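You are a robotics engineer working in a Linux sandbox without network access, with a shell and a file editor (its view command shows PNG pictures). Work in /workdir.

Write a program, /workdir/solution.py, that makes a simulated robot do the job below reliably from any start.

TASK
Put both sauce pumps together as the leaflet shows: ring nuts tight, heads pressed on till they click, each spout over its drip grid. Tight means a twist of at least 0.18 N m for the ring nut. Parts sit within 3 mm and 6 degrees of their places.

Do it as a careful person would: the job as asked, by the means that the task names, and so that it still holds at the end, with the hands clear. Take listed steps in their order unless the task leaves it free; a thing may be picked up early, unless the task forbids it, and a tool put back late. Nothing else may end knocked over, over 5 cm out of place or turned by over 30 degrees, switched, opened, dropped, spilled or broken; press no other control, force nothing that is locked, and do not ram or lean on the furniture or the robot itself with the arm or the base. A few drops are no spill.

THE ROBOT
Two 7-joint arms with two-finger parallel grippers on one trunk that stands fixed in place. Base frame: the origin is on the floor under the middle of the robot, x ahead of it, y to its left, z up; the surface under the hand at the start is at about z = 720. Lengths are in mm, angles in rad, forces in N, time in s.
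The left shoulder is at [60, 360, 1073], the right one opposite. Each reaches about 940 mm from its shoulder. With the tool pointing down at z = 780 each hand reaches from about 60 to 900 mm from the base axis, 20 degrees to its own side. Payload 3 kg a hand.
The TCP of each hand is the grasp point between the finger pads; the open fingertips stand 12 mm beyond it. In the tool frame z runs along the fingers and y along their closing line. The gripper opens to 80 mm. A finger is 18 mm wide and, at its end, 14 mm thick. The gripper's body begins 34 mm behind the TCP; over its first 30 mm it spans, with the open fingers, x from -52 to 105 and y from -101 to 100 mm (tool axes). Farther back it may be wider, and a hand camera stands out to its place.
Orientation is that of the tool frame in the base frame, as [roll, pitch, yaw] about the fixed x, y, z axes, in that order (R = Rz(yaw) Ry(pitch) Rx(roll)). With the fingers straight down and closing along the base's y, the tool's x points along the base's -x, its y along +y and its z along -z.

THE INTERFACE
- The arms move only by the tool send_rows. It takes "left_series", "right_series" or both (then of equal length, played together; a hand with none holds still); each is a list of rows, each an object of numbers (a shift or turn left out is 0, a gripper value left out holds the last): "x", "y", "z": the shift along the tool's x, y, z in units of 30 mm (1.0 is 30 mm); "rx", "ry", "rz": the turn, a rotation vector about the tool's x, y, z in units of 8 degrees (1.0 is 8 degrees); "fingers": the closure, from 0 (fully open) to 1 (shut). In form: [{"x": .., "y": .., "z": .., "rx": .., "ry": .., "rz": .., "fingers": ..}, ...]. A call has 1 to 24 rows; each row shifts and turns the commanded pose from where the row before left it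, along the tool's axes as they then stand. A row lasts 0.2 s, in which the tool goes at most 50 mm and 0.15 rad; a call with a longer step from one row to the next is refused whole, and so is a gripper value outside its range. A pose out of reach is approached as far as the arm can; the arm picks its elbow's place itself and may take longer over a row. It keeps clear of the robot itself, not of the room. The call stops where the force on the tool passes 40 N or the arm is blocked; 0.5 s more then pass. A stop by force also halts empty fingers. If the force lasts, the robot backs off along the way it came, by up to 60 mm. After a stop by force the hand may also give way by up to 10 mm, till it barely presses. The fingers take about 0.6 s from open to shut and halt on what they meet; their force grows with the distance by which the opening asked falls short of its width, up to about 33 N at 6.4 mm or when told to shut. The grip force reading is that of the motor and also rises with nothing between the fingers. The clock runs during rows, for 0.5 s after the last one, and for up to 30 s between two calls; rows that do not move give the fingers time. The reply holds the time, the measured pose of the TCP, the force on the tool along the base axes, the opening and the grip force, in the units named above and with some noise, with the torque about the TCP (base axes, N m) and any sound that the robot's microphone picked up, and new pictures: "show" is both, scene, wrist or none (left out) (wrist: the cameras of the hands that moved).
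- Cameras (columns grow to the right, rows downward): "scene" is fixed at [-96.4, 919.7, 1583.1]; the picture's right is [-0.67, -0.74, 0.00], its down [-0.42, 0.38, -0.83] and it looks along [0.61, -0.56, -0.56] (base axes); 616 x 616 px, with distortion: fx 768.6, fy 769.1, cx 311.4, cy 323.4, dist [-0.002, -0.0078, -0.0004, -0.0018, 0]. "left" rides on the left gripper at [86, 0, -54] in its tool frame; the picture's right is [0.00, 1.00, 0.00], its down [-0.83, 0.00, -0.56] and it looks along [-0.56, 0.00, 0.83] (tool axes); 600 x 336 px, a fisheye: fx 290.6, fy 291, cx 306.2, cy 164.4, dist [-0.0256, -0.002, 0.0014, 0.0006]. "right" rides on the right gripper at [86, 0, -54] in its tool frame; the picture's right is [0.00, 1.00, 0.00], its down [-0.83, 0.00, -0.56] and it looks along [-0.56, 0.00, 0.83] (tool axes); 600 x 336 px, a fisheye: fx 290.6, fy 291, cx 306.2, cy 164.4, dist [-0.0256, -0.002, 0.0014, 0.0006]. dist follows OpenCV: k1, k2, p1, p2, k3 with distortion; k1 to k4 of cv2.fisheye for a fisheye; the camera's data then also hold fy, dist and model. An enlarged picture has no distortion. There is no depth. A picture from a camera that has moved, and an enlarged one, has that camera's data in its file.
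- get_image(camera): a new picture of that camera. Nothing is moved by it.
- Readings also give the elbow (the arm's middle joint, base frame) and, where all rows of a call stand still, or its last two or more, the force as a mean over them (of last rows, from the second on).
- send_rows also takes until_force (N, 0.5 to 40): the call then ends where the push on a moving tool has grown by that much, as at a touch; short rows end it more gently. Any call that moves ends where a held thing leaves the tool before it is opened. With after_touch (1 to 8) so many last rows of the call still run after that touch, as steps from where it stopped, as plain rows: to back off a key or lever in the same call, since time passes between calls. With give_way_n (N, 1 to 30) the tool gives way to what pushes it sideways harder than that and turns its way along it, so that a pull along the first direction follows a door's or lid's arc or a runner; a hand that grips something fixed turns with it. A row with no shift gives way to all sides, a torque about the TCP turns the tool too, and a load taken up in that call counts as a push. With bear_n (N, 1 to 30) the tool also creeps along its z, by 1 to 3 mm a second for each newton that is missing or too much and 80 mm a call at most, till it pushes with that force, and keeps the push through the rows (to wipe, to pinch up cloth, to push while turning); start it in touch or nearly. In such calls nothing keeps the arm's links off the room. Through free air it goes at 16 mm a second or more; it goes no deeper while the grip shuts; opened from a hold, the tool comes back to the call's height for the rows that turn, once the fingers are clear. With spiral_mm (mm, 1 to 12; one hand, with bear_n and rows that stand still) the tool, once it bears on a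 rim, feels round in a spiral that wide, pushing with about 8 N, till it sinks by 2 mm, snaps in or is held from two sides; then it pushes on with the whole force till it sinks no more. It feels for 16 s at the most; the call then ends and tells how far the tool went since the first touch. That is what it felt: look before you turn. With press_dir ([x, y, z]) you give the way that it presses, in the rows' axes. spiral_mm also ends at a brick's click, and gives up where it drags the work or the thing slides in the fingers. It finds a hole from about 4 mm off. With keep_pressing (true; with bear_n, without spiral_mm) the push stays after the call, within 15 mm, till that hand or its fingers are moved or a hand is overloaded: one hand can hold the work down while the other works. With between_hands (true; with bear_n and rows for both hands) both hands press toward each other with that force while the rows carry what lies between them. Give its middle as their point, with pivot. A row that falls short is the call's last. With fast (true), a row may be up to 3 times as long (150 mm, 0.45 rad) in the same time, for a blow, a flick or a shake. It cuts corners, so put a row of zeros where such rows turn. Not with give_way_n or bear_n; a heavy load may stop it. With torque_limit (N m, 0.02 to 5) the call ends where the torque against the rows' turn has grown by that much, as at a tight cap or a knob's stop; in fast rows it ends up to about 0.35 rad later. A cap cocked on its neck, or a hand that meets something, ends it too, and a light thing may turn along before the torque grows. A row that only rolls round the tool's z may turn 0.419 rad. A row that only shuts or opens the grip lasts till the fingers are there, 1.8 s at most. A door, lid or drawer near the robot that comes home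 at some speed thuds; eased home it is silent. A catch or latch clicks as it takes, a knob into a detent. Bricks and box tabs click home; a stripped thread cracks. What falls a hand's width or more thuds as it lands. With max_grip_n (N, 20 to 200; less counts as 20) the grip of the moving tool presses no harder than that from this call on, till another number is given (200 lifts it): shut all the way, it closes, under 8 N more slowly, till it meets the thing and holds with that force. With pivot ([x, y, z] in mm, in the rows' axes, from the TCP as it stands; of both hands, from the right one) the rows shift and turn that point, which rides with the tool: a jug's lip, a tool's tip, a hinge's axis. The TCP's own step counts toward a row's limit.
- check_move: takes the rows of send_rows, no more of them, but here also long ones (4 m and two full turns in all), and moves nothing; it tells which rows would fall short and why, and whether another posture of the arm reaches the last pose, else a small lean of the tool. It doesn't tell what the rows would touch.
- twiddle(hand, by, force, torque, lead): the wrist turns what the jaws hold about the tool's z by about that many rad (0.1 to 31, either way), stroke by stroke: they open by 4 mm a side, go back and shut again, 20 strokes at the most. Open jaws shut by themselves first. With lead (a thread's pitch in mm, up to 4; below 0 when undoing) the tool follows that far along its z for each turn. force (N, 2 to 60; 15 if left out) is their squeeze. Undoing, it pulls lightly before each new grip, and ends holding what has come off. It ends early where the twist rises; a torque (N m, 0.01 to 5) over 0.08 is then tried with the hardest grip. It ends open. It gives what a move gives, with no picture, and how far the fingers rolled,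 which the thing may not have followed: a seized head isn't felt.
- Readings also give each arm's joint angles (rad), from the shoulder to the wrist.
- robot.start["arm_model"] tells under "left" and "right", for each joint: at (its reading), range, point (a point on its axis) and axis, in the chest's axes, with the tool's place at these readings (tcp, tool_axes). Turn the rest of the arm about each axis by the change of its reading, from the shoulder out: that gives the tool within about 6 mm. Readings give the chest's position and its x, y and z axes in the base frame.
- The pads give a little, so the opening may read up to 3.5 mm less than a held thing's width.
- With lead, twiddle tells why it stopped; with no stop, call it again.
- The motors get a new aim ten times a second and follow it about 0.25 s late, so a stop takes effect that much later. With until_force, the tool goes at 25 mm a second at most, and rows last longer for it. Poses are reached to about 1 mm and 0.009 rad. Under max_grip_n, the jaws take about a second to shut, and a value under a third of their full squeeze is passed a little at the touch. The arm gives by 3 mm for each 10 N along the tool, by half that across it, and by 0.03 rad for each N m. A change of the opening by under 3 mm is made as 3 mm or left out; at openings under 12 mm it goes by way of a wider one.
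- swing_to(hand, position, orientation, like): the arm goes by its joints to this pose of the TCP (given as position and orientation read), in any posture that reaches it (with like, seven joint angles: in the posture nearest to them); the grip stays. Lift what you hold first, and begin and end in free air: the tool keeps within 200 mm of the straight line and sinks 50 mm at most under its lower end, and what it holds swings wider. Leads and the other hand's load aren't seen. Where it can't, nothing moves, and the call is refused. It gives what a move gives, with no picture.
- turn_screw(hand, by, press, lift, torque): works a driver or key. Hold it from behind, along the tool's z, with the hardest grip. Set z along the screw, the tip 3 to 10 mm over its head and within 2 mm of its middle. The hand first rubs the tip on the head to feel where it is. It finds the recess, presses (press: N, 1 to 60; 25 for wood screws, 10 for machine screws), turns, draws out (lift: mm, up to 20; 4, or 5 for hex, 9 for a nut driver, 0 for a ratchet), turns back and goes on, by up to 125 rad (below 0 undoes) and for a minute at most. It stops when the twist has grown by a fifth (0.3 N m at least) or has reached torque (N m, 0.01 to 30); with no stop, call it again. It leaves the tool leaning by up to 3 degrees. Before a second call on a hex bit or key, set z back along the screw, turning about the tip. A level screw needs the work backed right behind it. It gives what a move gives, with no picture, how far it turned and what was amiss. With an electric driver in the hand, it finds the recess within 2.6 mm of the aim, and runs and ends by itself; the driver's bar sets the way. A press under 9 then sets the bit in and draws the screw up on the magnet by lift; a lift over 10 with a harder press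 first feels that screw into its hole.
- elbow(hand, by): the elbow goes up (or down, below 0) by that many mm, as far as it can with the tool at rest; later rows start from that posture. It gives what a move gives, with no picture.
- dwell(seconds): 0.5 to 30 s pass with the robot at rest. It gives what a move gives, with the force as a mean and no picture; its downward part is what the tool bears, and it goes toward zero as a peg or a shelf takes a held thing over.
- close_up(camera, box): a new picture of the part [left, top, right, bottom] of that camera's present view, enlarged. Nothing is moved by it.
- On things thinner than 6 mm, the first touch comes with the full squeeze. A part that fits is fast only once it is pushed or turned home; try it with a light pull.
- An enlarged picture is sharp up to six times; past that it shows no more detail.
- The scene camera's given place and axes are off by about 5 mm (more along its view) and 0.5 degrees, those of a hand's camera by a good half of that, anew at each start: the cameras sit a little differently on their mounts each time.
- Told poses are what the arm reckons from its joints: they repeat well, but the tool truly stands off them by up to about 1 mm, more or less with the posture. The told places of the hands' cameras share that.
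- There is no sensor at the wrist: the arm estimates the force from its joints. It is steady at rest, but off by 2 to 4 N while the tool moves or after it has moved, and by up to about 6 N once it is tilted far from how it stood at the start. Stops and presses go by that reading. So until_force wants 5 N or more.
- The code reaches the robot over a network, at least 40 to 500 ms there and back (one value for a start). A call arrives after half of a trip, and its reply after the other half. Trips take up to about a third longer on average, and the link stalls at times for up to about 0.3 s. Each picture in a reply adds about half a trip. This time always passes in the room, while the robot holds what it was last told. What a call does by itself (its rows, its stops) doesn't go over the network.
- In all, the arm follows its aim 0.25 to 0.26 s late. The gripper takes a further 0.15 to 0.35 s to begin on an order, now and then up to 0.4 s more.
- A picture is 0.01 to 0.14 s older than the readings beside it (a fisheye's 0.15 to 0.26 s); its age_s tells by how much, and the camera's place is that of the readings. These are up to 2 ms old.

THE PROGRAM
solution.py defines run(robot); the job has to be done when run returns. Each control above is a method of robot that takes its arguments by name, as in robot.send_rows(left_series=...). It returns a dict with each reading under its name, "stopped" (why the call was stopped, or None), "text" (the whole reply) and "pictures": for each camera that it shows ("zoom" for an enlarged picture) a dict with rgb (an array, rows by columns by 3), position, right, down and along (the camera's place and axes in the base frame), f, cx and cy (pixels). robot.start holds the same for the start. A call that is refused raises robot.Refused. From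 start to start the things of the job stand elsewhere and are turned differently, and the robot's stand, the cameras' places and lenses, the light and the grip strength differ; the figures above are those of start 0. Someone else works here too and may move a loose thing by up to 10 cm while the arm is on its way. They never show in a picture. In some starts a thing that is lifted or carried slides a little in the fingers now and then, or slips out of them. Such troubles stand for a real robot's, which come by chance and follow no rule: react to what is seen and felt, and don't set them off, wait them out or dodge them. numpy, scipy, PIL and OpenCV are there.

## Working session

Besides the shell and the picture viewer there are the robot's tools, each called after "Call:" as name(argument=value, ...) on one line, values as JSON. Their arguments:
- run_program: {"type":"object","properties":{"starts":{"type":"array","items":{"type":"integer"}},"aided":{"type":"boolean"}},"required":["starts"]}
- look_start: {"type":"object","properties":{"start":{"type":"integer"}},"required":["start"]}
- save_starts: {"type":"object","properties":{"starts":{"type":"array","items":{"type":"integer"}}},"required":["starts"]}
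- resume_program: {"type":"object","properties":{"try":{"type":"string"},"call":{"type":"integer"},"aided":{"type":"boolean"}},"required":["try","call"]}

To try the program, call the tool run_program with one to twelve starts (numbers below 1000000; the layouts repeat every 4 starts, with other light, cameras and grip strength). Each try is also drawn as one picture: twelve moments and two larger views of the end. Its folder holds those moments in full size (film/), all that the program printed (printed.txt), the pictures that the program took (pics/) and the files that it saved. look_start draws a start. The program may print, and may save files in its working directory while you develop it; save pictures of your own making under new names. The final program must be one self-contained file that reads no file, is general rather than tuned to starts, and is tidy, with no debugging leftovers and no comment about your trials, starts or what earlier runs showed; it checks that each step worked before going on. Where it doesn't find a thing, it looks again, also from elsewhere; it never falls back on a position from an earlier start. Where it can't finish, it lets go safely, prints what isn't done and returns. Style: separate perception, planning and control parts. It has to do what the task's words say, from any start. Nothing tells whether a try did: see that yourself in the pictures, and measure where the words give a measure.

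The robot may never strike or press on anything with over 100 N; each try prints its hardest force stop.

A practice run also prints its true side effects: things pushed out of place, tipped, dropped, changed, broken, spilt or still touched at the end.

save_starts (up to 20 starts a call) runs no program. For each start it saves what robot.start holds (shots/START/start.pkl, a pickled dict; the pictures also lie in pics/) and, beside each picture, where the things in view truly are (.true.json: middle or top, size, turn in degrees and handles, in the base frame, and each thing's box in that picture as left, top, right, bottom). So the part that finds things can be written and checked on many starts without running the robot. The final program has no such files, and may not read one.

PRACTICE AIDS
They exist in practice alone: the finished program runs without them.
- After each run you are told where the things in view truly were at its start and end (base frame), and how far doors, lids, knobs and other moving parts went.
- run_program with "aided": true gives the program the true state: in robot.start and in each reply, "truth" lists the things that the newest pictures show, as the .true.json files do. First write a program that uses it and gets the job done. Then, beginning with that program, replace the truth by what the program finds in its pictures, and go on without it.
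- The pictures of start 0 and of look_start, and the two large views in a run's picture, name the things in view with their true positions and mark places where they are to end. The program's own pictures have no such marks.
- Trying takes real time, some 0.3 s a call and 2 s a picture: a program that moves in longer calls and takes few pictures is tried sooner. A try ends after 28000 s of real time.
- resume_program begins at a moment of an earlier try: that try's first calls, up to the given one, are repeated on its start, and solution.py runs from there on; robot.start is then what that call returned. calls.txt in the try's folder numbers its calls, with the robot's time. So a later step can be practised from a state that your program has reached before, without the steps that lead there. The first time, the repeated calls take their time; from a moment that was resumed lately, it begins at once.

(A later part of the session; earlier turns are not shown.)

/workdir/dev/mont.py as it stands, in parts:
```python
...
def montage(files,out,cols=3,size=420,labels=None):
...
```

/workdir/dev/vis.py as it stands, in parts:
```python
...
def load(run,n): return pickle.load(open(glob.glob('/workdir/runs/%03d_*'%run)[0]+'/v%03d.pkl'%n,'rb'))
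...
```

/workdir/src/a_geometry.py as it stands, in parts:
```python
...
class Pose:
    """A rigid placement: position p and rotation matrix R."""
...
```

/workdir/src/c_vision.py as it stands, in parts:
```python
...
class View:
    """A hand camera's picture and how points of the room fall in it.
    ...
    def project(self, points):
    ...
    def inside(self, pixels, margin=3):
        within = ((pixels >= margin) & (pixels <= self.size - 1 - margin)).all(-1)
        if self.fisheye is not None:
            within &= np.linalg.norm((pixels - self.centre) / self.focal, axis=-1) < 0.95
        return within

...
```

```bash
cd /workdir; cat src/c_vision.py; cat dev/lib0.py; cat dev/ex5.py
```

```text
# ======================================================================================
# PERCEPTION
# ======================================================================================

Fit = namedtuple("Fit", "support count spread")


class Body:
    """Something with a shape and a pose."""

    def __init__(self, shape, pose):
        self.shape, self.pose = shape, pose


def sample(image, pixels):
    """The image's values at an array of (column, row) places, interpolated."""
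    flat = pixels.reshape(-1, 2).astype(np.float32)
    padded = np.zeros((-(-max(len(flat), 1) // 1024) * 1024, 2), np.float32)
    padded[:len(flat)] = flat
    values = cv2.remap(image, padded.reshape(-1, 1024, 2), None, cv2.INTER_LINEAR, borderMode=cv2.BORDER_REPLICATE)
    return values.reshape(len(padded), -1)[:len(flat)].reshape(pixels.shape[:-1] + image.shape[2:])


class View:
    """A hand camera's picture and how points of the room fall in it.

    mount is the camera's offset from its told pose, shared by all views of that camera;
    fingers are the bodies of the hand that stand in the picture."""

    def __init__(self, picture, mount, fingers=()):
        self.rgb = np.asarray(picture["rgb"])
        axes = np.array([picture["right"], picture["down"], picture["along"]], float).T
        self.told = Pose(picture["position"], Rotation.from_matrix(axes).as_matrix())
        self.mount, self.fingers = mount, list(fingers)
        self.focal = np.array([picture["f"], picture.get("fy", picture["f"])], float)
        self.centre = np.array([picture["cx"], picture["cy"]], float)
        self.fisheye = picture["dist"] if picture.get("model") == "fisheye" else None
        self.size = np.array(self.rgb.shape[1::-1])
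        self.tone = cv2.GaussianBlur(np.sqrt(self.rgb.astype(np.float32) / 255 + 0.01), (0, 0), 0.9)
        self._fields = {}

    @property
    def camera(self):
        return self.told @ self.mount

    def project(self, points):
        local = self.camera.local(points)
        if self.fisheye is None:
            return self.centre + self.focal * local[..., :2] / np.maximum(local[..., 2:], 1.0)
        off_axis = np.linalg.norm(local[..., :2], axis=-1, keepdims=True) + 1e-9
        angle = np.minimum(np.arctan2(off_axis, local[..., 2:]), 1.6)
        bent = angle * np.polyval(list(self.fisheye[::-1]) + [1.0], angle ** 2)
        return self.centre + self.focal * bent * local[..., :2] / off_axis

    def inside(self, pixels, margin=3):
        within = ((pixels >= margin) & (pixels <= self.size - 1 - margin)).all(-1)
        if self.fisheye is not None:
            within &= np.linalg.norm((pixels - self.centre) / self.focal, axis=-1) < 0.95
        return within

    def scale(self, point):
        """Pixels to the millimetre at a point."""
        return self.focal[0] / np.linalg.norm(point - self.camera.p)

    def sees(self, points, bodies):
        """Which of the points lie in the picture and behind none of the bodies."""
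        eye = self.camera.p
        seen = self.inside(self.project(points))
        for body in list(bodies) + self.fingers:
            if seen.any():
                seen[seen] = ~body.shape.blocks(body.pose.local(points[seen]), body.pose.local(eye))
        return seen

    def edges(self, body, others, spacing):
        """The body's visible edge points, with their tangents and weights."""
        points, tangents, weights = body.shape.edges(body.pose.local(self.camera.p), spacing)
        points, tangents = body.pose.apply(points), tangents @ body.pose.R.T
        seen = self.sees(points, [body] + [other for other in others if other is not body])
        return points[seen], tangents[seen], weights[seen]

    def normals(self, points, tangents):
        along = unit(self.project(points + 0.1 * tangents) - self.project(points))
        return np.stack([-along[..., 1], along[..., 0]], -1)

    def field(self, blur):
        """The direction of the edges at each pixel, as a doubled angle; faint edges give short vectors."""
        blur = max(round(blur * 2) / 2, 0.5)
        if blur not in self._fields:
            dx, dy = (cv2.Sobel(self.tone, cv2.CV_32F, *order, scale=0.125) for order in ((1, 0), (0, 1)))
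            field = np.dstack([(dx * dx - dy * dy).mean(2), 2 * (dx * dy).mean(2)])
            field = cv2.GaussianBlur(field, (0, 0), 0.8)
            field /= np.linalg.norm(field, axis=2, keepdims=True) + FAINT_EDGE ** 2
            self._fields[blur] = cv2.GaussianBlur(field, (0, 0), blur) * math.sqrt(1 + (blur / 2.5) ** 2)
        return self._fields[blur]

    def agreement(self, points, tangents, shifts, blur):
        """For each shift of the edge points, how well each lies on an edge of its own direction."""
        normals = self.normals(points, tangents)
        doubled = np.c_[normals[:, 0] ** 2 - normals[:, 1] ** 2, 2 * normals[:, 0] * normals[:, 1]]
        pixels = self.project(points + shifts[:, None])
        return (sample(self.field(blur), pixels) * doubled).sum(-1) * self.inside(pixels)

    def nearest_edges(self, pixels, normals, reach):
        """Along each normal, the offset of the likeliest edge within reach, and its strength (0 to 1)."""
        steps = np.arange(-math.ceil(reach) - 2, math.ceil(reach) + 2.1, 0.5)
        line = pixels[:, None] + steps[:, None] * normals[:, None]
        sideways = (normals[:, ::-1] * [1.5, -1.5])[:, None]
        tones = sum(sample(self.tone, line + k * sideways) for k in (-1, 0, 1)) / 3
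        slope = np.sqrt(((tones[:, 2:] - tones[:, :-2]) ** 2).mean(-1))
        before, here, after, steps = slope[:, :-2], slope[:, 1:-1], slope[:, 2:], steps[2:-2]
        strength = here ** 2 / (here ** 2 + FAINT_EDGE ** 2) * ((here >= before) & (here > after))
        best = np.argmax(strength * here ** 0.25 * np.exp(-(steps / reach) ** 2), axis=1)
        pick = np.arange(len(pixels)), best
        curve = np.minimum(before[pick] - 2 * here[pick] + after[pick], -1e-9)
        return steps[best] + 0.25 * np.clip((before[pick] - after[pick]) / curve, -2, 2), strength[pick]

    def misfit(self, points, tangents, weights, reach):
        """How far (mm) the edge points lie from the picture's edges, and along which directions."""
        pixels, normals = self.project(points), self.normals(points, tangents)
        slopes = np.stack([((self.project(points + 0.1 * e) - pixels) * normals).sum(1) for e in np.eye(3)], 1) / 0.1
        scale = np.linalg.norm(slopes, axis=1)
        reach_px = max(reach * np.median(scale), 1.5)
        offsets, strength = self.nearest_edges(pixels, normals, reach_px)
        trust = strength / (1 + (offsets / (0.4 * reach_px)) ** 2)
        precision = weights * trust / (0.1 ** 2 + (0.5 / scale) ** 2)
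        support = np.average(strength * (np.abs(offsets) < max(0.3 * np.median(scale), 1.2)), weights=weights)
        return offsets / scale, slopes / scale[:, None], precision, support


FAINT_EDGE = 0.004


def leverage(points, directions, origin):
    """How a small shift and turn about origin move the points along the directions."""
    return np.c_[directions, np.cross(points - origin, directions)]


def nudged(pose, step):
    return Pose(pose.p + step[:3], rotation(step[3:]) @ pose.R)


def looseness(shift, rise, lean, yaw):
    """The spread (mm, degrees) that a fit allows to a pose, as weights for its six freedoms."""
    return 1 / np.maximum(np.r_[shift, shift, rise, np.radians([lean, lean, yaw])], 1e-6) ** 2


def refine(body, views, others, prior, reaches=(1.2, 0.8, 0.5, 0.35, 0.3), anchor=None, frame=None):
    """Moves the body onto the edges in the views; prior holds it near the anchor, in the frame's axes."""
    anchor = anchor or body.pose
    axes = np.kron(np.eye(2), np.eye(3) if frame is None else frame)
    stiffness = axes @ np.diag(prior) @ axes.T
    fit = Fit(0.0, 0, np.inf)
    for reach in reaches:
        offset = np.r_[body.pose.p - anchor.p, rotation_vector(body.pose.R @ anchor.R.T)]
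        matrix, pull = stiffness.copy(), -stiffness @ offset
        supports, counts = [], []
        for view in views:
            points, tangents, weights = view.edges(body, others, max(4 / view.scale(body.pose.p), 0.6))
            if len(points) >= 8:
                gaps, directions, precision, support = view.misfit(points, tangents, weights, reach)
                rows = leverage(points, directions, body.pose.p)
                matrix += 0.2 * rows.T @ (rows * precision[:, None])
                pull += 0.2 * rows.T @ (gaps * precision)
                supports.append(support)
                counts.append(len(points))
        if not counts:
            return Fit(0.0, 0, np.inf)
        body.pose = nudged(body.pose, np.linalg.solve(matrix, pull))
        spread = math.sqrt(np.linalg.eigvalsh(np.linalg.inv(matrix)[:3, :3])[-1])
        fit = Fit(float(np.average(supports, weights=counts)), sum(counts), spread)
    return fit


def lattice(*spans, step):
    """All shifts within the half spans along x, y and z."""
    ticks = [np.arange(-int(span / step), int(span / step) + 1) * step for span in spans]
    return np.stack(np.meshgrid(*ticks), -1).reshape(-1, 3)


def edge_scores(body, views, others, shifts, tolerance):
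    """For each shift of the body, the mean agreement of its edges with the views."""
    total, weight = np.zeros(len(shifts)), 1e-9
    for view in views:
        scale = view.scale(body.pose.p)
        points, tangents, weights = view.edges(body, others, max(5 / scale, 1.5))
        if len(points) >= 8:
            keep = slice(None, None, len(points) // 160 + 1)
            total += view.agreement(points[keep], tangents[keep], shifts, 0.5 * tolerance * scale) @ weights[keep]
            weight += weights[keep].sum()
    return total / weight


def search(body, views, others, shifts, tolerance, turns=(np.eye(3),), pivot=None):
    """Puts the body at the best of the given shifts and turns, and returns its score."""
    pivot = body.pose.p if pivot is None else pivot
    trials = []
    for turn in turns:
        trial = Body(body.shape, body.pose.turned(turn, pivot))
        scores = edge_scores(trial, views, [other for other in others if other is not body], shifts, tolerance)
        trials.append((scores.max(), trial.pose.shifted(shifts[scores.argmax()])))
    score, body.pose = max(trials, key=lambda trial: trial[0])
    return float(score)
import numpy as np, pickle, math, time, os
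from scipy.spatial.transform import Rotation as Rot
np.set_printoptions(precision=2,suppress=True,linewidth=150)
DOWN=np.diag([-1.,1,-1])
def rz(a): return Rot.from_euler('z',a,degrees=True).as_matrix()
def ry(a): return Rot.from_euler('y',a,degrees=True).as_matrix()
def rx(a): return Rot.from_euler('x',a,degrees=True).as_matrix()
def tool(yaw=0,tilt=0,roll=0): return rz(yaw)@ry(-tilt)@rx(roll)@DOWN
class Bot:
    def __init__(s,robot):
        s.r=robot; s.last=robot.start; s.n=0; s.log=[]
    def pose(s,h):
        return np.array(s.last[h+'_position'],float),Rot.from_euler('xyz',s.last[h+'_orientation']).as_matrix()
    def call(s,name,**k):
        r=getattr(s.r,name)(**k); s.n+=1
        if 'left_position' in r or 'right_position' in r: s.last={**s.last,**r}
        return r
    def rows(s,h,p,R,step=40,turn=0.13,fingers=None,n=None):
        p0,R0=s.pose(h); p=np.array(p,float)
        rv=Rot.from_matrix(R0.T@R).as_rotvec()
        n=n or max(1,int(math.ceil(max(np.linalg.norm(p-p0)/step,np.linalg.norm(rv)/turn))))
        out=[]
        for i in range(n):
            Ri=R0@Rot.from_rotvec(rv*i/n).as_matrix()
            d=Ri.T@(p-p0)/n/30; w=np.degrees(rv/n)/8
            row=dict(x=d[0],y=d[1],z=d[2],rx=w[0],ry=w[1],rz=w[2])
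            if fingers is not None: row['fingers']=fingers
            out.append({k:float(v) for k,v in row.items()})
        return out
    def move(s,h,p,R=None,step=40,fingers=None,v=True,**k):
        if R is None: R=s.pose(h)[1]
        rows=s.rows(h,p,R,step,fingers=fingers)
        for i in range(0,len(rows),24):
            r=s.call('send_rows',**{h+'_series':rows[i:i+24]},**k)
            if r['stopped']: break
        q,Q=s.pose(h)
        if v: print(s.n,'move',h,np.array(p),'err',q-np.array(p),np.degrees(Rot.from_matrix(Q@R.T).as_rotvec()),'F',r[h+'_contact_force'],'w',r[h+'_grip_width'],r['stopped'],'t',r['time'],s.extra(r))
        return r
    def extra(s,r):
        keys=('time','left_','right_','chest')
        return ' | '.join(l for l in r['text'].split('\n') if not l.startswith(keys) and 'joints allow' not in l)
    def grip(s,h,w,**k):
        r=s.call('send_rows',**{h+'_series':[dict(fingers=float(np.clip(1-w/80,0,1)))]},**k)
        print(s.n,'grip',h,w,'->',r[h+'_grip_width'],r[h+'_grasp_force'],'F',r[h+'_contact_force'],r['stopped'],s.extra(r))
        return r
    def pic(s,cam):
        r=s.call('get_image',camera=cam); s.keep(r,cam); return r['pictures'][cam]
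    def keep(s,r,cam):
        d=dict(n=s.n,cam=cam,pic=list(r['pictures'].values())[0],truth=r.get('truth'),state={k:v for k,v in s.last.items() if k not in('pictures','truth','text')})
        pickle.dump(d,open(f'v{s.n:03d}.pkl','wb'))
    def zoom(s,cam,box):
        r=s.call('close_up',camera=cam,box=[int(round(b)) for b in box]); s.keep(r,cam); return r['pictures']['zoom']
    def px(s,h,X):
        if h=='scene':
            c=s.r.start['pictures']['scene']; d=np.array(X)-c['position']; v=np.array([c['right'],c['down'],c['along']])@d
            return np.array([c['cx']+c['f']*v[0]/v[2],c['cy']+c['f']*v[1]/v[2]]),np.linalg.norm(v)/c['f']
        p,R=s.pose(h); C=p+R@[86,0,-54]; A=np.array([[0,1,0],[-.8274,0,-.5616],[-.5616,0,.8274]])@R.T
        v=A@(np.array(X)-C); r=math.hypot(v[0],v[1]); th=math.atan2(r,v[2]); td=th*(1-.0256*th*th)
        return np.array([306+290.6*td*v[0]/r,164+290.6*td*v[1]/r]),np.linalg.norm(v)/290.6
    def zoom_at(s,h,X,size):
        u,mm=s.px(h,X); w=max(size/mm/2,50)
        W,H=(616,616) if h=='scene' else (600,336); w=min(w,H/2); u=np.clip(u,w,[W-w,H-w])
        return s.zoom(h,[u[0]-w,u[1]-w,u[0]+w,u[1]+w])
    def view(s,h,X,dist,yaw=0,tilt=0,**k):
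        R=tool(yaw,tilt); al=R@[-.5616,0,.8274]
        p=np.array(X)-al*dist-R@[86,0,-54]
        return s.move(h,p,R,**k)
def run(robot):
    b=Bot(robot); t0=time.time()
    def look(h,X,d,yaw,tilt):
        R=tool(yaw,tilt); p=np.array(X)-R@[-.5616,0,.8274]*d-R@[86,0,-54]
        s=1 if h=='left' else -1; be=math.atan2(p[1]-360*s,p[0]-60)
        r=b.call('swing_to',hand=h,position=p.tolist(),orientation=Rot.from_matrix(R).as_euler('xyz').tolist(),like=[-s*be,.4,0,1.8,0,.9,s*(math.radians(yaw)-be)])
        b.call('send_rows',**{h+'_series':[{}]}); print(h,p,b.pose(h)[0]-p,r[h+'_joint angles'])
        b.zoom(h,[138,0,474,336])
    def park(h):
        s=1 if h=='left' else -1
        b.call('swing_to',hand=h,position=[430,s*450,1060],orientation=[math.pi,0,math.pi],like=[0,0,0,2.2,0,1,0])
    park('left')
    look('right',[740,-100,730],400,0,-10); b.pic('right')
    look('right',[770,90,750],400,30,12)
    look('right',[740,-60,730],400,-25,5)
    park('right')
    look('left',[730,30,740],400,-20,0)
    look('left',[780,190,770],350,35,18)
    look('left',[760,190,750],380,0,-14); b.pic('left')
    look('left',[780,220,770],350,-45,8)
    look('left',[750,470,730],400,0,-10)
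    look('left',[750,470,730],400,28,8)
    b.zoom('left',[170,216,442,336])
    print('real',t0,time.time()-t0); print('\n'*1500)
```

```bash
cd /workdir; cat dev/dims.py; cat dev/vis.py dev/mv.py dev/mont.py; cat dev/t3.py; ls runs/010_start8; python3 -c "
import pickle
d=pickle.load(open('shots/0/start.pkl','rb'))
print(d.keys()); print(d['arm_model']); print({k:(v if k!='rgb' else v.shape) for k,v in d['pictures']['left'].items()})
"; cat shots/0/pics/*scene*.true.json | head -60
```

```text
# development: parametric models whose dimensions are fitted
exec(open('/workdir/src/a_geometry.py').read()); exec(open('/workdir/src/c_vision.py').read())
from vis import load
from mont import montage
def station(W=116,H=92,xf=-27,xb=87,xa=-87,za=3,t=9,m=9,l0=13,l1=103,lz0=38,lz1=78):
    s=Shape([Box((xa,xf+1),(-W,W),(0,za)),Box((xf,xf+t),(-W,W),(0,H)),Box((xb-t,xb),(-W,W),(0,H)),Box((xf,xb),(-m,m),(0,H)),Box((xf,xb),(W-t,W),(0,H)),Box((xf,xb),(-W,-W+t),(0,H))])
    s.rectangle((xf,xb),(-W,W),H)
    s.line((xa,-W,za),(xa,W,za))
    for g in(-1,1):
        s.rectangle((xf+t,xb-t),(g*m,g*(W-t)),H)
        s.line((xa,g*W,za),(xf,g*W,za)); s.line((xf,g*W,za),(xf,g*W,H))
        s.loop([(xf-.2,g*l0,lz0),(xf-.2,g*l1,lz0),(xf-.2,g*l1,lz1),(xf-.2,g*l0,lz1)])
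    return s
def draw(view,bodies,others=(),scale=1,color=(0,255,0),spacing=None):
    im=cv2.resize(view.rgb[...,::-1].copy(),None,fx=scale,fy=scale,interpolation=cv2.INTER_CUBIC)
    for b in bodies:
        P,T,w=view.edges(b,others,spacing or 5/view.scale(b.pose.p))
        for u in view.project(P):
            u=(u+.5)*scale-.5; cv2.circle(im,(int(u[0]*16),int(u[1]*16)),10,color,-1,cv2.LINE_AA,4)
    return im
def bundle(items,views,mounts,reaches,verbose=True,viewsig=(.3,.03)):
    """items: dict(body,factory,dims,free,prior,views)"""
    for reach in reaches:
        idx=0; 
        for m in mounts: m.ix=idx; idx+=6
        for v in views: v.ix=idx; idx+=6; v.__dict__.setdefault('told0',v.told)
        dimix={}
        for it in items:
            it['ix']=idx; idx+=6; it.setdefault('anchor',it['body'].pose)
            for k in it['free']:
                if (id(it['dims']),k) not in dimix: dimix[id(it['dims']),k]=idx; idx+=1
        A=np.zeros((idx,idx)); b=np.zeros(idx)
        def pri(i,w,off): A[range(i,i+len(w)),range(i,i+len(w))]+=w; b[i:i+len(w)]-=w*off
        for m in mounts: pri(m.ix,looseness(2.5,3.5,.3,.3),np.r_[m.p,rotation_vector(m.R)])
        for v in views: pri(v.ix,looseness(viewsig[0],viewsig[0],viewsig[1],viewsig[1]),np.r_[v.told.p-v.told0.p,rotation_vector(v.told.R@v.told0.R.T)])
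        for i in dimix.values(): A[i,i]+=.3
        sup=[]
        for it in items:
            B=it['body']; B.shape=it['factory'](**it['dims'])
            pri(it['ix'],it['prior'],np.r_[B.pose.p-it['anchor'].p,rotation_vector(B.pose.R@it['anchor'].R.T)])
            for v in it['views']:
                sp=max(4/v.scale(B.pose.p),.5)*1.0137; eye=B.pose.local(v.camera.p)
                P0,T,w=B.shape.edges(eye,sp); P=B.pose.apply(P0); T=T@B.pose.R.T
                seen=v.sees(P,[o['body'] for o in items]+list(it.get('occl',[])))
                if seen.sum()<8: continue
                g,D,pr,s=v.misfit(P[seen],T[seen],w[seen],reach); sup.append(round(float(s),2))
                J=np.zeros((len(g),idx)); J[:,it['ix']:it['ix']+6]=leverage(P[seen],D,B.pose.p)
                L=-leverage(P[seen],D,v.camera.p); J[:,v.ix:v.ix+6]=L
                J[:,v.mount.ix:v.mount.ix+6]=L@np.kron(np.eye(2),v.told.R)
                for k in it['free']:
                    for e in(1e-4,-1e-4):
                        P1=it['factory'](**{**it['dims'],k:it['dims'][k]+e}).edges(eye,sp)[0]
                        if len(P1)==len(P0): J[:,dimix[id(it['dims']),k]]=(((P1-P0)[seen]@B.pose.R.T)*D).sum(1)/e; break
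                A+=.2*J.T@(J*pr[:,None]); b+=.2*J.T@(g*pr)
        x=np.linalg.solve(A,b); C=np.sqrt(np.diag(np.linalg.inv(A)))
        for m in mounts: q=nudged(m,x[m.ix:m.ix+6]); m.p,m.R=q.p,q.R
        for v in views: v.told=nudged(v.told,x[v.ix:v.ix+6])
        done=set()
        for it in items:
            it['body'].pose=nudged(it['body'].pose,x[it['ix']:it['ix']+6])
            for k in it['free']:
                if (id(it['dims']),k) not in done: it['dims'][k]+=x[dimix[id(it['dims']),k]]; done.add((id(it['dims']),k))
    if verbose:
        print('support',sup)
        for m in mounts: print('mount',m.p,np.degrees(rotation_vector(m.R)),'sd',C[m.ix:m.ix+3])
        for it in items:
            print(it['factory'].__name__,it['body'].pose.p,round(it['body'].pose.yaw,2),round(it['body'].pose.lean,2),' '.join(f"{k}={it['dims'][k]:.2f}({C[dimix[id(it['dims']),k]]:.2f})" for k in it['free']))
import inspect
def defaults(f): return {k:float(v.default) for k,v in inspect.signature(f).parameters.items()}
def chamfered(s,r,z,c,sign,w=1):
    s.ring(r-c,z,w); s.ring(r,z-sign*c,w)
def lid(a=55,z0=8,z1=12,R=19.5,H=31,c=1,b=16.5,cb=1,sk=48):
    s=Shape([Box((-a,a),(-a,a),(z0,z1)),Box((-sk,sk),(-sk,sk),(0,z0)),Tube(R,(z1,H-c),b),Tube(R-c,(H-c,H),b+cb)])
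    s.rectangle((-a,a),(-a,a),z1); s.rectangle((-a,a),(-a,a),z0,.5); s.ring(R-c,H); s.ring(b+cb,H); s.ring(b,H-cb); s.ring(R,z1,.3); s.wall(R,(z1,H-12),.5)
    return s
def barrel(r=16,R=19.5,zf=82,H=92,c=1,b=13,cb=1.5,c0=1.5):
    s=Shape([Tube(r-c0,(0,c0)),Tube(r,(c0,zf),b),Tube(R,(zf,H-cb),b),Tube(R,(H-cb,H-c),b+cb-c),Tube(R-c,(H-c,H),b+cb)])
    s.ring(r,c0).wall(r,(c0,zf)).ring(R,zf).wall(R,(zf,H-c)); chamfered(s,R,H,c,1); s.ring(b+cb,H); s.ring(b,H-cb)
    return s
def plunger(R=12.5,h=12,r=6,H=78,c=1.5,c0=1.5):
    s=Shape([Tube(R,(c0,h)),Tube(r,(h,H-c)),Tube(r-c,(H-c,H))])
    s.ring(R,c0).ring(R,h).wall(R,(c0,h)).ring(r,h,.5).wall(r,(h,H-c)); chamfered(s,r,H,c,1); return s
def nut(R=26,H=26,c=1.5,b=6.5,cb=1.5,z0=0):
    s=Shape([Tube(R,(z0,H-c),b),Tube(R-c,(H-c,H),b+cb)])
    s.ring(R,z0).wall(R,(z0,H-c)); chamfered(s,R,H,c,1); s.ring(b+cb,H); s.ring(b,H-cb); return s
def collar(R=11,H=12,c=.5,b=6.3,cb=1.2,z0=0.3):
    s=Shape([Tube(R,(z0,H-c),b),Tube(R-c,(H-c,H),b+cb)])
    s.ring(R,z0).wall(R,(z0,H-c)); s.ring(R,H-c); s.ring(b+cb,H); s.ring(b,H-cb); return s
def head(R=17,H=24,c=1.5,L=90,w=5,z0=8,z1=18,zb=0):
    s=Shape([Tube(R,(zb,H-c)),Tube(R-c,(H-c,H)),Box((0,L),(-w,w),(z0,z1))])
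    s.ring(R,zb).wall(R,(zb,H-c)); chamfered(s,R,H,c,1); s.rectangle((0,L),(-w,w),z1); s.rectangle((0,L),(-w,w),z0); return s
def grid(a=20,b=25,H=15,h=10,t=3.5,z0=0.3):
    ys=np.linspace(-b+t/2,b-t/2,8)
    s=Shape([Box((-a,a),(-b,b),(z0,h))]+[Box((-a,a),(y-t/2,y+t/2),(h,H)) for y in ys])
    s.rectangle((-a,a),(-b,b),z0)
    for y in ys: s.rectangle((-a,a),(y-t/2,y+t/2),H,.5)
    return s
def ball(r=8):
    return Shape([Tube(1,(7,9))]).sphere(r,8)
def lid(a=55,z0=6,z1=9,R=21,H=31,c=1,b=16.5,cb=2,sk=48,zt=20.5):
    s=Shape([Box((-a,a),(-a,a),(z0,z1)),Box((-sk,sk),(-sk,sk),(0,z0)),Tube(R,(z1,H-cb),b),Tube(R,(H-cb,H-c),b+cb-c),Tube(R-c,(H-c,H),b+cb)])
    s.rectangle((-a,a),(-a,a),z1); s.rectangle((-a,a),(-a,a),z0,.5); s.ring(R-c,H,.5); s.ring(b+cb,H,.5); s.ring(b,H-cb); s.ring(R,z1,.5); s.wall(R,(z1,H-12),.5)
    return s
def head(R=19,H=26,c=1.5,L=91,w=6,z0=11,z1=21,zb=0):
    s=Shape([Tube(R,(zb,H-c)),Tube(R-c,(H-c,H)),Box((0,L),(-w,w),(z0,z1))])
    s.ring(R,zb).wall(R,(zb,H-c)); s.ring(R-c,H); s.rectangle((0,L),(-w,w),z1); s.rectangle((0,L),(-w,w),z0); return s
def spring(R=11,w=1,z0=1,z1=49):
    s=Shape([Tube(.1,(0,.1))])
    for z in np.linspace(z0,z1,11): s.ring(R,z)
    return s
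def spring(R=11,w=1.8,z0=1,z1=49,n=11):
    s=Shape([Tube(.1,(0,.1))])
    for z in np.linspace(z0,z1,int(n)): s.wire(R,z,w)
    return s
import pickle,numpy as np,cv2,glob
from scipy.spatial.transform import Rotation as Rot
np.set_printoptions(precision=2,suppress=True,linewidth=160)
def load(run,n): return pickle.load(open(glob.glob('/workdir/runs/%03d_*'%run)[0]+'/v%03d.pkl'%n,'rb'))
def proj(p,X):
    v=(np.asarray(X,float)-p['position'])@np.array([p['right'],p['down'],p['along']]).T
    return np.stack([p['cx']+p['f']*v[...,0]/v[...,2],p['cy']+p['f']*v[...,1]/v[...,2]],-1)
def rectify(p,o,ex,ey,rx,ry,s=4,grid=10):
    a=np.arange(rx[0],rx[1],1/s); b=np.arange(ry[0],ry[1],1/s); A,B=np.meshgrid(a,b)
    u=proj(p,np.asarray(o)+A[...,None]*np.asarray(ex)+B[...,None]*np.asarray(ey)).astype(np.float32)
    im=cv2.remap(p['rgb'][...,::-1].copy(),u[...,0],u[...,1],cv2.INTER_CUBIC)
    if grid:
      o=im.copy()
      for v in range(int(np.ceil(rx[0]/grid))*grid,int(rx[1]),grid):
        x=int((v-rx[0])*s); cv2.line(o,(x,0),(x,im.shape[0]),(0,0,255),1)
        if v%(2*grid)==0: cv2.putText(im,str(v),(x+1,10),0,.35,(0,0,255),1);cv2.putText(o,str(v),(x+1,10),0,.35,(0,0,255),1)
      for v in range(int(np.ceil(ry[0]/grid))*grid,int(ry[1]),grid):
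        y=int((v-ry[0])*s); cv2.line(o,(0,y),(im.shape[1],y),(0,0,255),1)
        if v%(2*grid)==0: cv2.putText(im,str(v),(0,y-1),0,.35,(0,0,255),1);cv2.putText(o,str(v),(0,y-1),0,.35,(0,0,255),1)
      im=cv2.addWeighted(im,.65,o,.35,0)
    return im
def pose(st,h): return np.array(st[h+'_position']),Rot.from_euler('xyz',st[h+'_orientation']).as_matrix()
import sys
from vis import *
from mont import montage
run=int(sys.argv[1]); ns=[int(a) for a in sys.argv[4:]]
montage([load(run,n)['pic']['rgb'][...,::-1].copy() for n in ns],'/workdir/dev/m.png',int(sys.argv[2]),int(sys.argv[3]),[str(n) for n in ns])
import sys,glob,cv2,numpy as np
def montage(files,out,cols=3,size=420,labels=None):
    ims=[]
    for i,f in enumerate(files):
        im=cv2.imread(f) if isinstance(f,str) else f
        s=size/max(im.shape[:2]); im=cv2.resize(im,None,fx=s,fy=s,interpolation=cv2.INTER_AREA if s<1 else cv2.INTER_CUBIC)
        c=np.zeros((size,size,3),np.uint8); c[:im.shape[0],:im.shape[1]]=im[:size,:size]
        t=labels[i] if labels else (f.split('/')[-1][:-4] if isinstance(f,str) else str(i))
        cv2.putText(c,t,(3,14),0,.45,(0,0,0),3); cv2.putText(c,t,(3,14),0,.45,(0,255,255),1); ims.append(c)
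    while len(ims)%cols: ims.append(np.zeros_like(ims[0]))
    cv2.imwrite(out,np.vstack([np.hstack(ims[i:i+cols]) for i in range(0,len(ims),cols)]))
if __name__=='__main__':
    run=glob.glob('/workdir/runs/%03d_*'%int(sys.argv[1]))[0]; cols=int(sys.argv[2]); size=int(sys.argv[3])
    fs=[]
    for a in sys.argv[4:]:
        fs+=sorted(glob.glob(f'{run}/pics/{int(a):03d}_*.png')) if a.isdigit() else sorted(glob.glob(f'{run}/{a}'))
    montage(fs,'/workdir/dev/m.png',cols,size)
exec(open('dims.py').read())
import pickle
from vis import rectify
mL=Pose(*pickle.load(open('m8.pkl','rb')))
def pic(run,n,g=1):
    v=View(load(run,n)['pic'],mL); p=dict(load(run,n)['pic']); c=v.camera
    p.update(position=c.p,right=c.R[:,0],down=c.R[:,1],along=c.R[:,2]); p['rgb']=(255*np.clip((p['rgb']/255.)**g*(1.6 if g<1 else 1),0,1)).astype(np.uint8); return p
def side(p,c,rx,rz,s):
    d=unit((np.array(c)-p['position'])*[1,1,0]); return rectify(p,c,np.cross(UP,d),[0,0,-1],rx,rz,s,5)
ims=[side(pic(6,33,.6),[863.5,407.6,723],(-30,30),(-45,15),10),side(pic(8,29,.6),[863.5,407.6,723],(-30,30),(-60,0),10),side(pic(6,29),[651.6,466,723],(-25,35),(-45,15),10),
 side(pic(6,31),[858,547.6,723],(-30,30),(-115,-55),10)]
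a=pic(6,33,.6)['rgb'][...,::-1].copy(); b=pic(8,59)['rgb'][...,::-1].copy()
montage(ims+[cv2.resize(a[150:330,380:560],(600,600)),cv2.resize(b[300:520,250:470],(600,600))],'m.png',3,520)
calls.txt
film
film.png
pics
printed.txt
solution.py
v004.pkl
v005.pkl
v008.pkl
v011.pkl
v015.pkl
v018.pkl
v021.pkl
v022.pkl
v025.pkl
v028.pkl
v031.pkl
v032.pkl
dict_keys(['stopped', 'text', 'time', 'left_position', 'left_orientation', 'left_contact_force', 'left_moment', 'left_grip_width', 'left_grasp_force', 'left_joint angles', 'left_elbow', 'right_position', 'right_orientation', 'right_contact_force', 'right_moment', 'right_grip_width', 'right_grasp_force', 'right_joint angles', 'right_elbow', 'chest position', 'chest axes', 'pictures', 'arm_model'])
{'left': {'at': [0.10559, -0.00908, 0.03822, 2.17346, 0.0, 0.97686, 0.14294], 'range': [[-2.86234, 2.86234], [-1.72788, 1.72788], [-2.86234, 2.86234], [0.10472, 3.03687], [-2.86234, 2.86234], [-0.57596, 3.12414], [-3.64774, 2.07694]], 'point': [[60.0, 360.0, 0.0], [60.0, 360.0, 0.0], [57.2, 360.3, 316.0], [138.8, 348.5, 316.7], [499.5, 296.3, 170.3], [499.5, 296.3, 170.3], [586.6, 283.8, 63.4]], 'axis': [[0.0, 0.0, -1.0], [0.1053, 0.9944, 0.0], [0.009, -0.001, -1.0], [0.1432, 0.9897, 0.0003], [-0.8204, 0.1185, 0.5593], [0.1432, 0.9897, 0.0003], [-0.0004, -0.0002, 1.0]], 'slides': [False, False, False, False, False, False, False], 'tcp': [586.7, 283.8, -36.6], 'tool_axes': [[-1.0, 0.0007, -0.0004], [0.0007, 1.0, 0.0002], [0.0004, 0.0002, -1.0]]}, 'right': {'at': [0.14731, 0.12113, 0.09146, 2.04605, -0.01309, 0.97372, 0.24592], 'range': [[-2.86234, 2.86234], [-1.72788, 1.72788], [-2.86234, 2.86234], [0.10472, 3.03687], [-2.86234, 2.86234], [-0.57596, 3.12414], [-3.64774, 2.07694]], 'point': [[60.0, -360.0, 0.0], [60.0, -360.0, 0.0], [97.8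, -354.4, 313.7], [177.3, -335.0, 303.8], [530.8, -247.5, 156.6], [530.8, -247.5, 156.6], [616.3, -226.0, 49.7]], 'axis': [[0.0, 0.0, 1.0], [-0.1468, 0.9892, 0.0], [0.1195, 0.0177, 0.9927], [-0.2359, 0.9717, 0.011], [0.8029, 0.2013, -0.5611], [-0.2431, 0.97, 0.0002], [0.0013, 0.0006, -1.0]], 'slides': [False, False, False, False, False, False, False], 'tcp': [616.4, -226.0, -50.3], 'tool_axes': [[-1.0, 0.0005, -0.0013], [0.0005, 1.0, 0.0006], [0.0013, 0.0006, -1.0]]}}
{'position': array([ 500.6,  285. , 1089.6]), 'right': array([ 1.e-04,  1.e+00, -5.e-04]), 'down': array([8.274e-01, 2.000e-04, 5.616e-01]), 'along': array([ 5.616e-01, -4.000e-04, -8.274e-01]), 'f': 290.6, 'cx': 306.2, 'cy': 164.4, 'fy': 291.0, 'dist': array([-0.0256, -0.002 ,  0.0014,  0.0006]), 'model': 'fisheye', 'age_s': 0.159, 'rgb': (336, 600, 3)}
{"time_s": 0.0, "things": [{"name": "sauce station", "centre": [767.0, 184.0, 769.0], "size": [232.0, 174.0, 92.0], "yaw": -87.0, "tilt": 0, "foot_top_z": [723.0, 815.0], "box": [213, 284, 373, 416]}, {"name": "drip grid", "centre": [618.0, 369.0, 730.0], "size": [50.0, 40.0, 15.0], "yaw": -89.0, "tilt": 0, "foot_top_z": [723.0, 738.0], "box": [250, 435, 289, 469]}, {"name": "pump lid", "centre": [864.0, 407.0, 738.0], "size": [110.0, 110.0, 31.0], "yaw": -76.0, "tilt": 0, "foot_top_z": [723.0, 754.0], "box": [119, 363, 208, 419]}, {"name": "pump barrel", "centre": [858.0, 547.0, 769.0], "size": [39.0, 39.0, 92.0], "yaw": -106.0, "tilt": 0, "foot_top_z": [723.0, 815.0], "box": [73, 380, 104, 437]}, {"name": "valve ball", "centre": [590.0, 227.0, 738.0], "size": [16.0, 16.0, 16.0], "yaw": -100.0, "tilt": 0, "foot_top_z": [730.0, 746.0], "box": [342, 412, 351, 422]}, {"name": "spring", "centre": [775.0, -67.0, 748.0], "size": [24.0, 24.0, 50.0], "yaw": -104.0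, "tilt": 0, "foot_top_z": [723.0, 773.0], "box": [381, 290, 394, 317]}, {"name": "plunger", "centre": [733.0, 469.0, 762.0], "size": [25.0, 25.0, 78.0], "yaw": -91.0, "tilt": 0, "foot_top_z": [723.0, 801.0], "box": [168, 408, 185, 452]}, {"name": "portion collar", "centre": [755.0, 16.0, 729.0], "size": [22.0, 22.0, 12.0], "yaw": -83.0, "tilt": 0, "foot_top_z": [723.0, 735.0], "box": [360, 326, 370, 337]}, {"name": "drip grid", "centre": [617.0, 45.0, 730.0], "size": [50.0, 40.0, 15.0], "yaw": -71.0, "tilt": 0, "foot_top_z": [723.0, 738.0], "box": [392, 355, 424, 383]}, {"name": "pump lid", "centre": [866.0, -31.0, 738.0], "size": [110.0, 110.0, 31.0], "yaw": -95.0, "tilt": 0, "foot_top_z": [723.0, 754.0], "box": [322, 280, 381, 316]}, {"name": "pump barrel", "centre": [853.0, -172.0, 769.0], "size": [39.0, 39.0, 92.0], "yaw": -101.0, "tilt": 0, "foot_top_z": [723.0, 815.0], "box": [386, 241, 405, 285]}, {"name": "valve ball", "centre": [582.0, 184.0, 738.0], "size": [16.0, 16.0, 16.0], "yaw": -100.0, "tilt": 0, "foot_top_z": [730.0, 746.0], "box": [364, 404, 373, 413]}, {"name": "spring", "centre": [711.0, -128.0, 748.0], "size": [24.0, 24.0, 50.0], "yaw": -108.0, "tilt": 0, "foot_top_z": [723.0, 773.0], "box": [424, 292, 438, 319]}, {"name": "plunger", "centre": [796.0, 568.0, 762.0], "size": [25.0, 25.0, 78.0], "yaw": -99.0, "tilt": 0, "foot_top_z": [723.0, 801.0], "box": [91, 417, 110, 461]}, {"name": "portion collar", "centre": [715.0, 33.0, 729.0], "size": [22.0, 22.0, 12.0], "yaw": -85.0, "tilt": 0, "foot_top_z": [723.0, 735.0], "box": [368, 338, 380, 350]}, {"name": "ring nut", "centre": [714.0, 388.0, 736.0], "size": [52.0, 52.0, 26.0], "yaw": -116.0, "tilt": 0, "foot_top_z": [723.0, 749.0], "box": [207, 409, 240, 442]}]}
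```

View /workdir/start0/pics/000_scene.png

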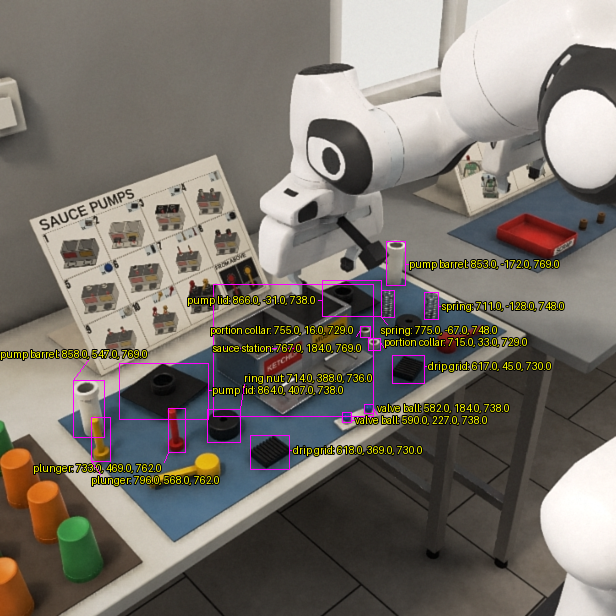

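```bash
cd /workdir/dev; python3 - <<'E'
import pickle
from mont import montage
ims=[];lab=[]
for n in (4,8,11,15,18,21,25,28,31):
    d=pickle.load(open(f'../runs/010_start8/v{n:03d}.pkl','rb')); ims.append(d['pic']['rgb'][...,::-1].copy()); lab.append(str(n))
montage(ims,'m.png',3,500,lab)
print({k:(v if k!='rgb' else v.shape) for k,v in d['pic'].items()})
E
cat ../runs/010_start8/calls.txt | head -40
```

```text
{'position': array([ 510.9,  344.5, 1025. ]), 'right': array([-0.4647,  0.8855,  0.0023]), 'down': array([0.6573, 0.3432, 0.6709]), 'along': array([ 0.5933,  0.3133, -0.7416]), 'f': 383.1, 'cx': 300.3, 'cy': 291.2, 'age_s': 0.243, 'rgb': (600, 600, 3)}
1 2.6 s swing_to
2 4.3 s swing_to
3 5.2 s send_rows
4 5.5 s close_up
5 5.8 s get_image
6 7.6 s swing_to
7 8.5 s send_rows
8 8.7 s close_up
9 11.0 s swing_to
10 11.9 s send_rows
11 12.1 s close_up
12 14.9 s swing_to
13 17.9 s swing_to
14 19.5 s send_rows
15 19.7 s close_up
16 22.3 s swing_to
17 23.2 s send_rows
18 23.4 s close_up
19 25.9 s swing_to
20 26.8 s send_rows
21 27.0 s close_up
22 27.3 s get_image
23 29.7 s swing_to
24 30.6 s send_rows
25 30.8 s close_up
26 32.8 s swing_to
27 33.6 s send_rows
28 33.8 s close_up
29 35.8 s swing_to
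30 36.7 s send_rows
31 37.0 s close_up
32 37.2 s close_up
```

View /workdir/dev/m.png

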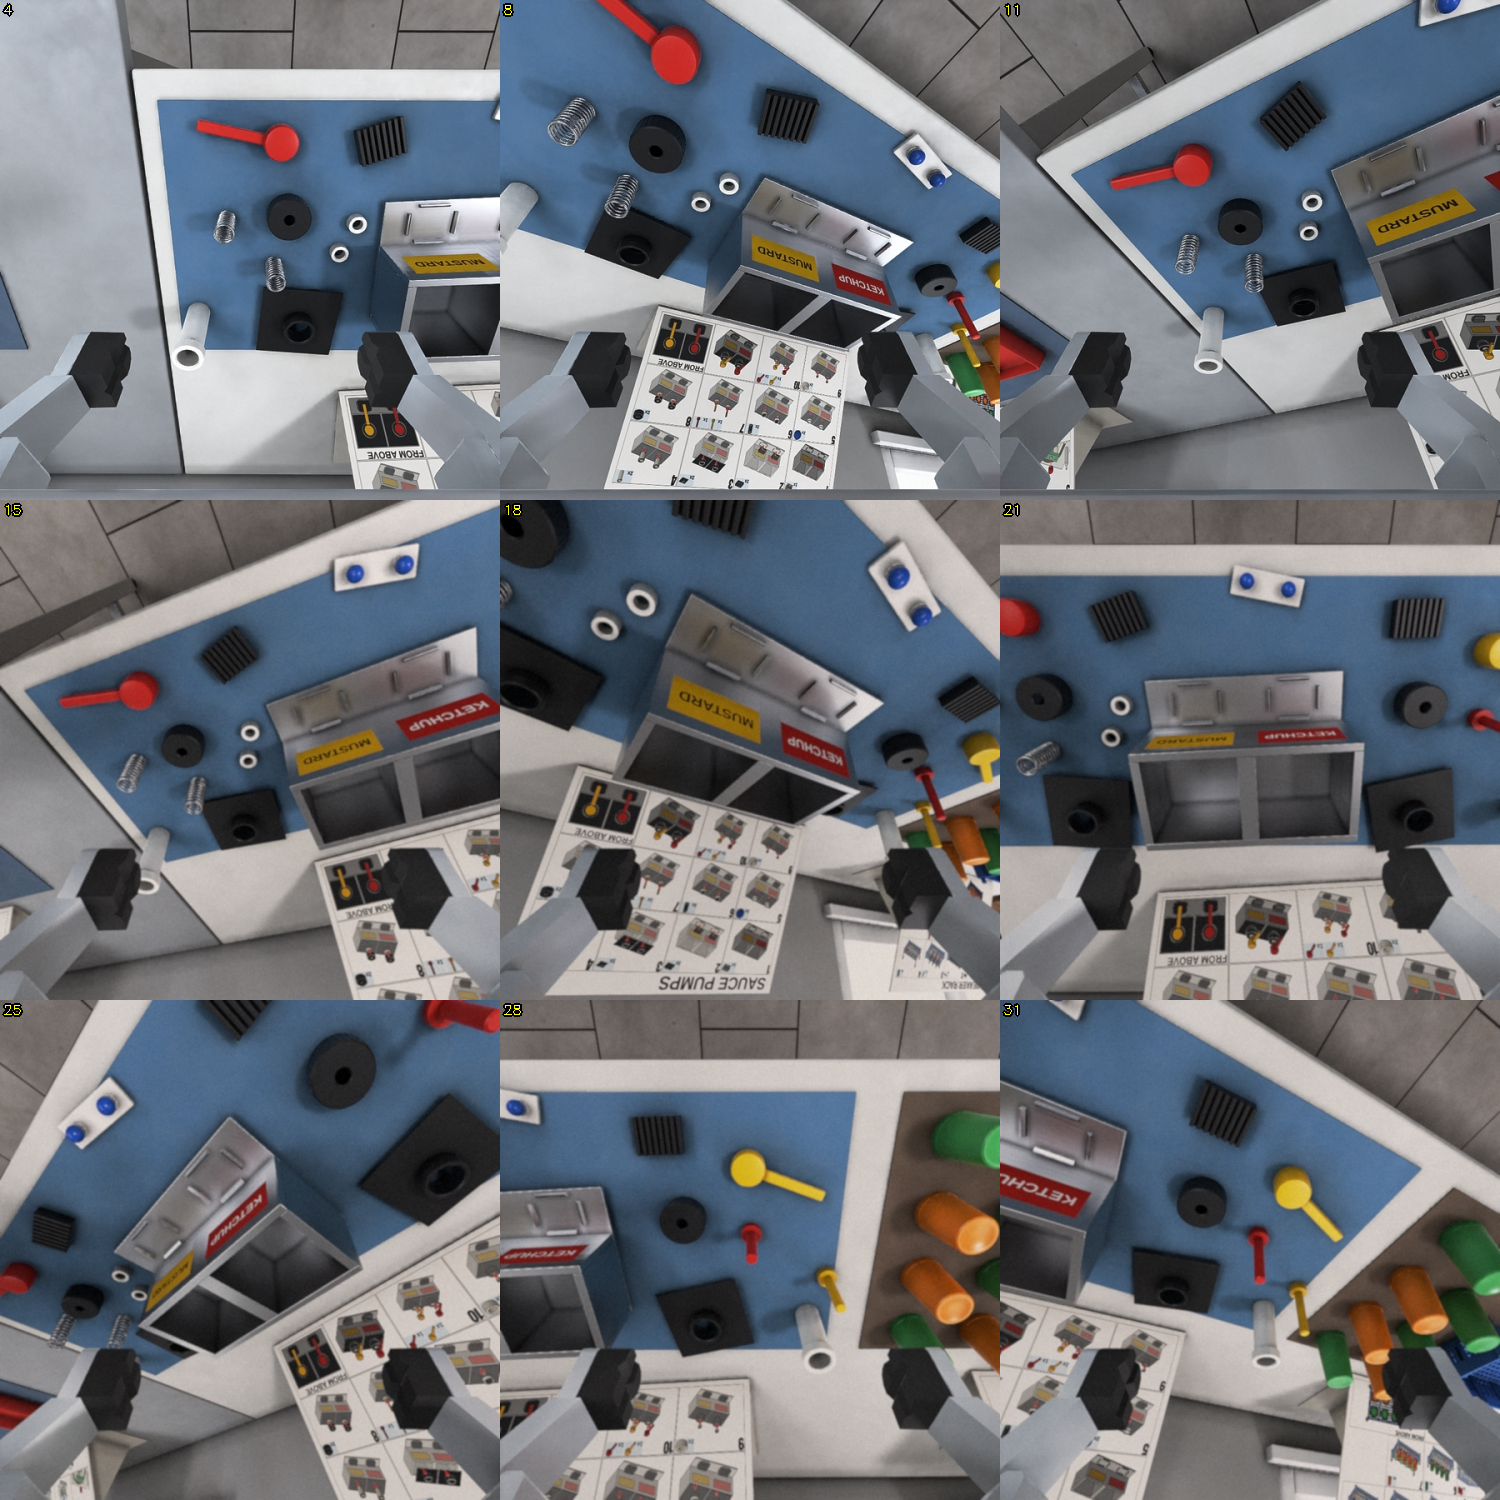

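```bash
cd /workdir/dev; cat > col.py <<'E'
exec(open('/workdir/src/a_geometry.py').read()); exec(open('/workdir/src/c_vision.py').read())
import pickle,json,glob
np.set_printoptions(precision=2,suppress=True,linewidth=200)
for s in (8,17,10,3):
    T=json.load(open(glob.glob(f'../shots/{s}/pics/*scene*.true.json')[0]))['things']
    for n in (4,15,21,28):
        v=View(pickle.load(open(f'../runs/010_start{s}/v{n:03d}.pkl','rb'))['pic'],Pose())
        f=v.rgb.astype(float); blue=(f[...,2]>1.4*f[...,0])&(f[...,2]>40); mat=np.median(f[blue],0)
        out=[]
        seen=set()
        for t in T:
            nm=t['name'].split()[-1]; c=np.array(t['centre'],float)
            off={'lid':[-30,20,-5],'nut':[-15,0,13],'collar':[-9,0,6],'grid':[0,0,7],'barrel':[-14,0,-10],'ball':[-2,0,3],'plunger':[-4,0,0]}.get(nm)
            if off is None or (nm in seen and nm!='plunger'): continue
            u=v.project((c+off)[None])
            if v.inside(u)[0] and u[0,1]<390:
                seen.add(nm); x,y=u[0].astype(int); out.append(nm[:4]+str(np.median(f[y-1:y+2,x-1:x+2].reshape(-1,3),0).astype(int).tolist()).replace(' ',''))
        print(s,n,'mat',mat.astype(int),*out)
E
python3 col.py
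python3 - <<'E'
import pickle,numpy as np
from mont import montage
ims=[]
for s in range(20):
    d=pickle.load(open(f'../shots/{s}/start.pkl','rb'))
    ims.append(np.vstack([d['pictures'][k]['rgb'][:300,100:500,::-1][::2,::2] for k in('left','right')]).copy())
montage(ims,'m.png',7,220)
E
```

```text
8 4 mat [ 77 107 140] coll[245,246,247] grid[9,10,11] lid[31,32,34] barr[190,197,203]
8 15 mat [ 69  93 120] ball[35,66,151] coll[96,97,98] grid[22,21,24] lid[26,25,24]
8 21 mat [ 64  88 113] grid[79,77,77] lid[49,48,50] ball[44,70,133] coll[79,85,93] nut[67,65,67]
8 28 mat [ 69  94 122] grid[38,38,38] lid[30,29,30] barr[132,133,133] ball[58,84,148] plun[104,25,25] plun[139,101,18] nut[30,30,31]
17 4 mat [ 86 111 124] coll[255,241,218] grid[14,10,8] lid[38,33,30] ball[60,83,140]
17 15 mat [ 72  93 106] grid[30,27,25] ball[65,91,167] coll[24,26,24] lid[26,24,21]
17 21 mat [ 76  97 111] grid[62,57,51] lid[62,59,56] ball[60,87,158] coll[73,68,59] nut[82,76,71]
17 28 mat [ 82 106 121] grid[32,29,27] lid[32,28,26] plun[134,67,58] plun[176,126,43] nut[36,33,31]
10 4 mat [ 86 111 128] coll[162,154,142] grid[82,77,72] lid[33,31,29] ball[44,70,125]
10 15 mat [ 74 104 120] ball[44,77,142] coll[78,82,77] grid[38,39,37] lid[27,28,27]
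10 21 mat [ 82 114 131] grid[90,91,84] lid[61,65,62] ball[230,236,222] plun[88,115,131] coll[52,66,71] nut[90,90,84]
10 28 mat [ 75 105 120] grid[5,6,5] lid[31,32,30] plun[109,22,20] plun[154,112,20] nut[34,35,32]
3 4 mat [ 68  97 121] coll[210,215,212] grid[60,61,61] lid[26,27,27] barr[132,140,139] ball[39,64,124]
3 15 mat [ 89 115 139] ball[42,84,181] coll[202,191,183] grid[23,19,20] lid[30,29,27]
3 21 mat [ 90 116 140] grid[91,82,82] lid[61,56,54] ball[72,89,157] coll[86,92,97] nut[94,87,84]
3 28 mat [ 98 127 154] grid[37,36,36] lid[42,39,36] plun[158,41,43] plun[198,136,34] nut[47,44,43]
```

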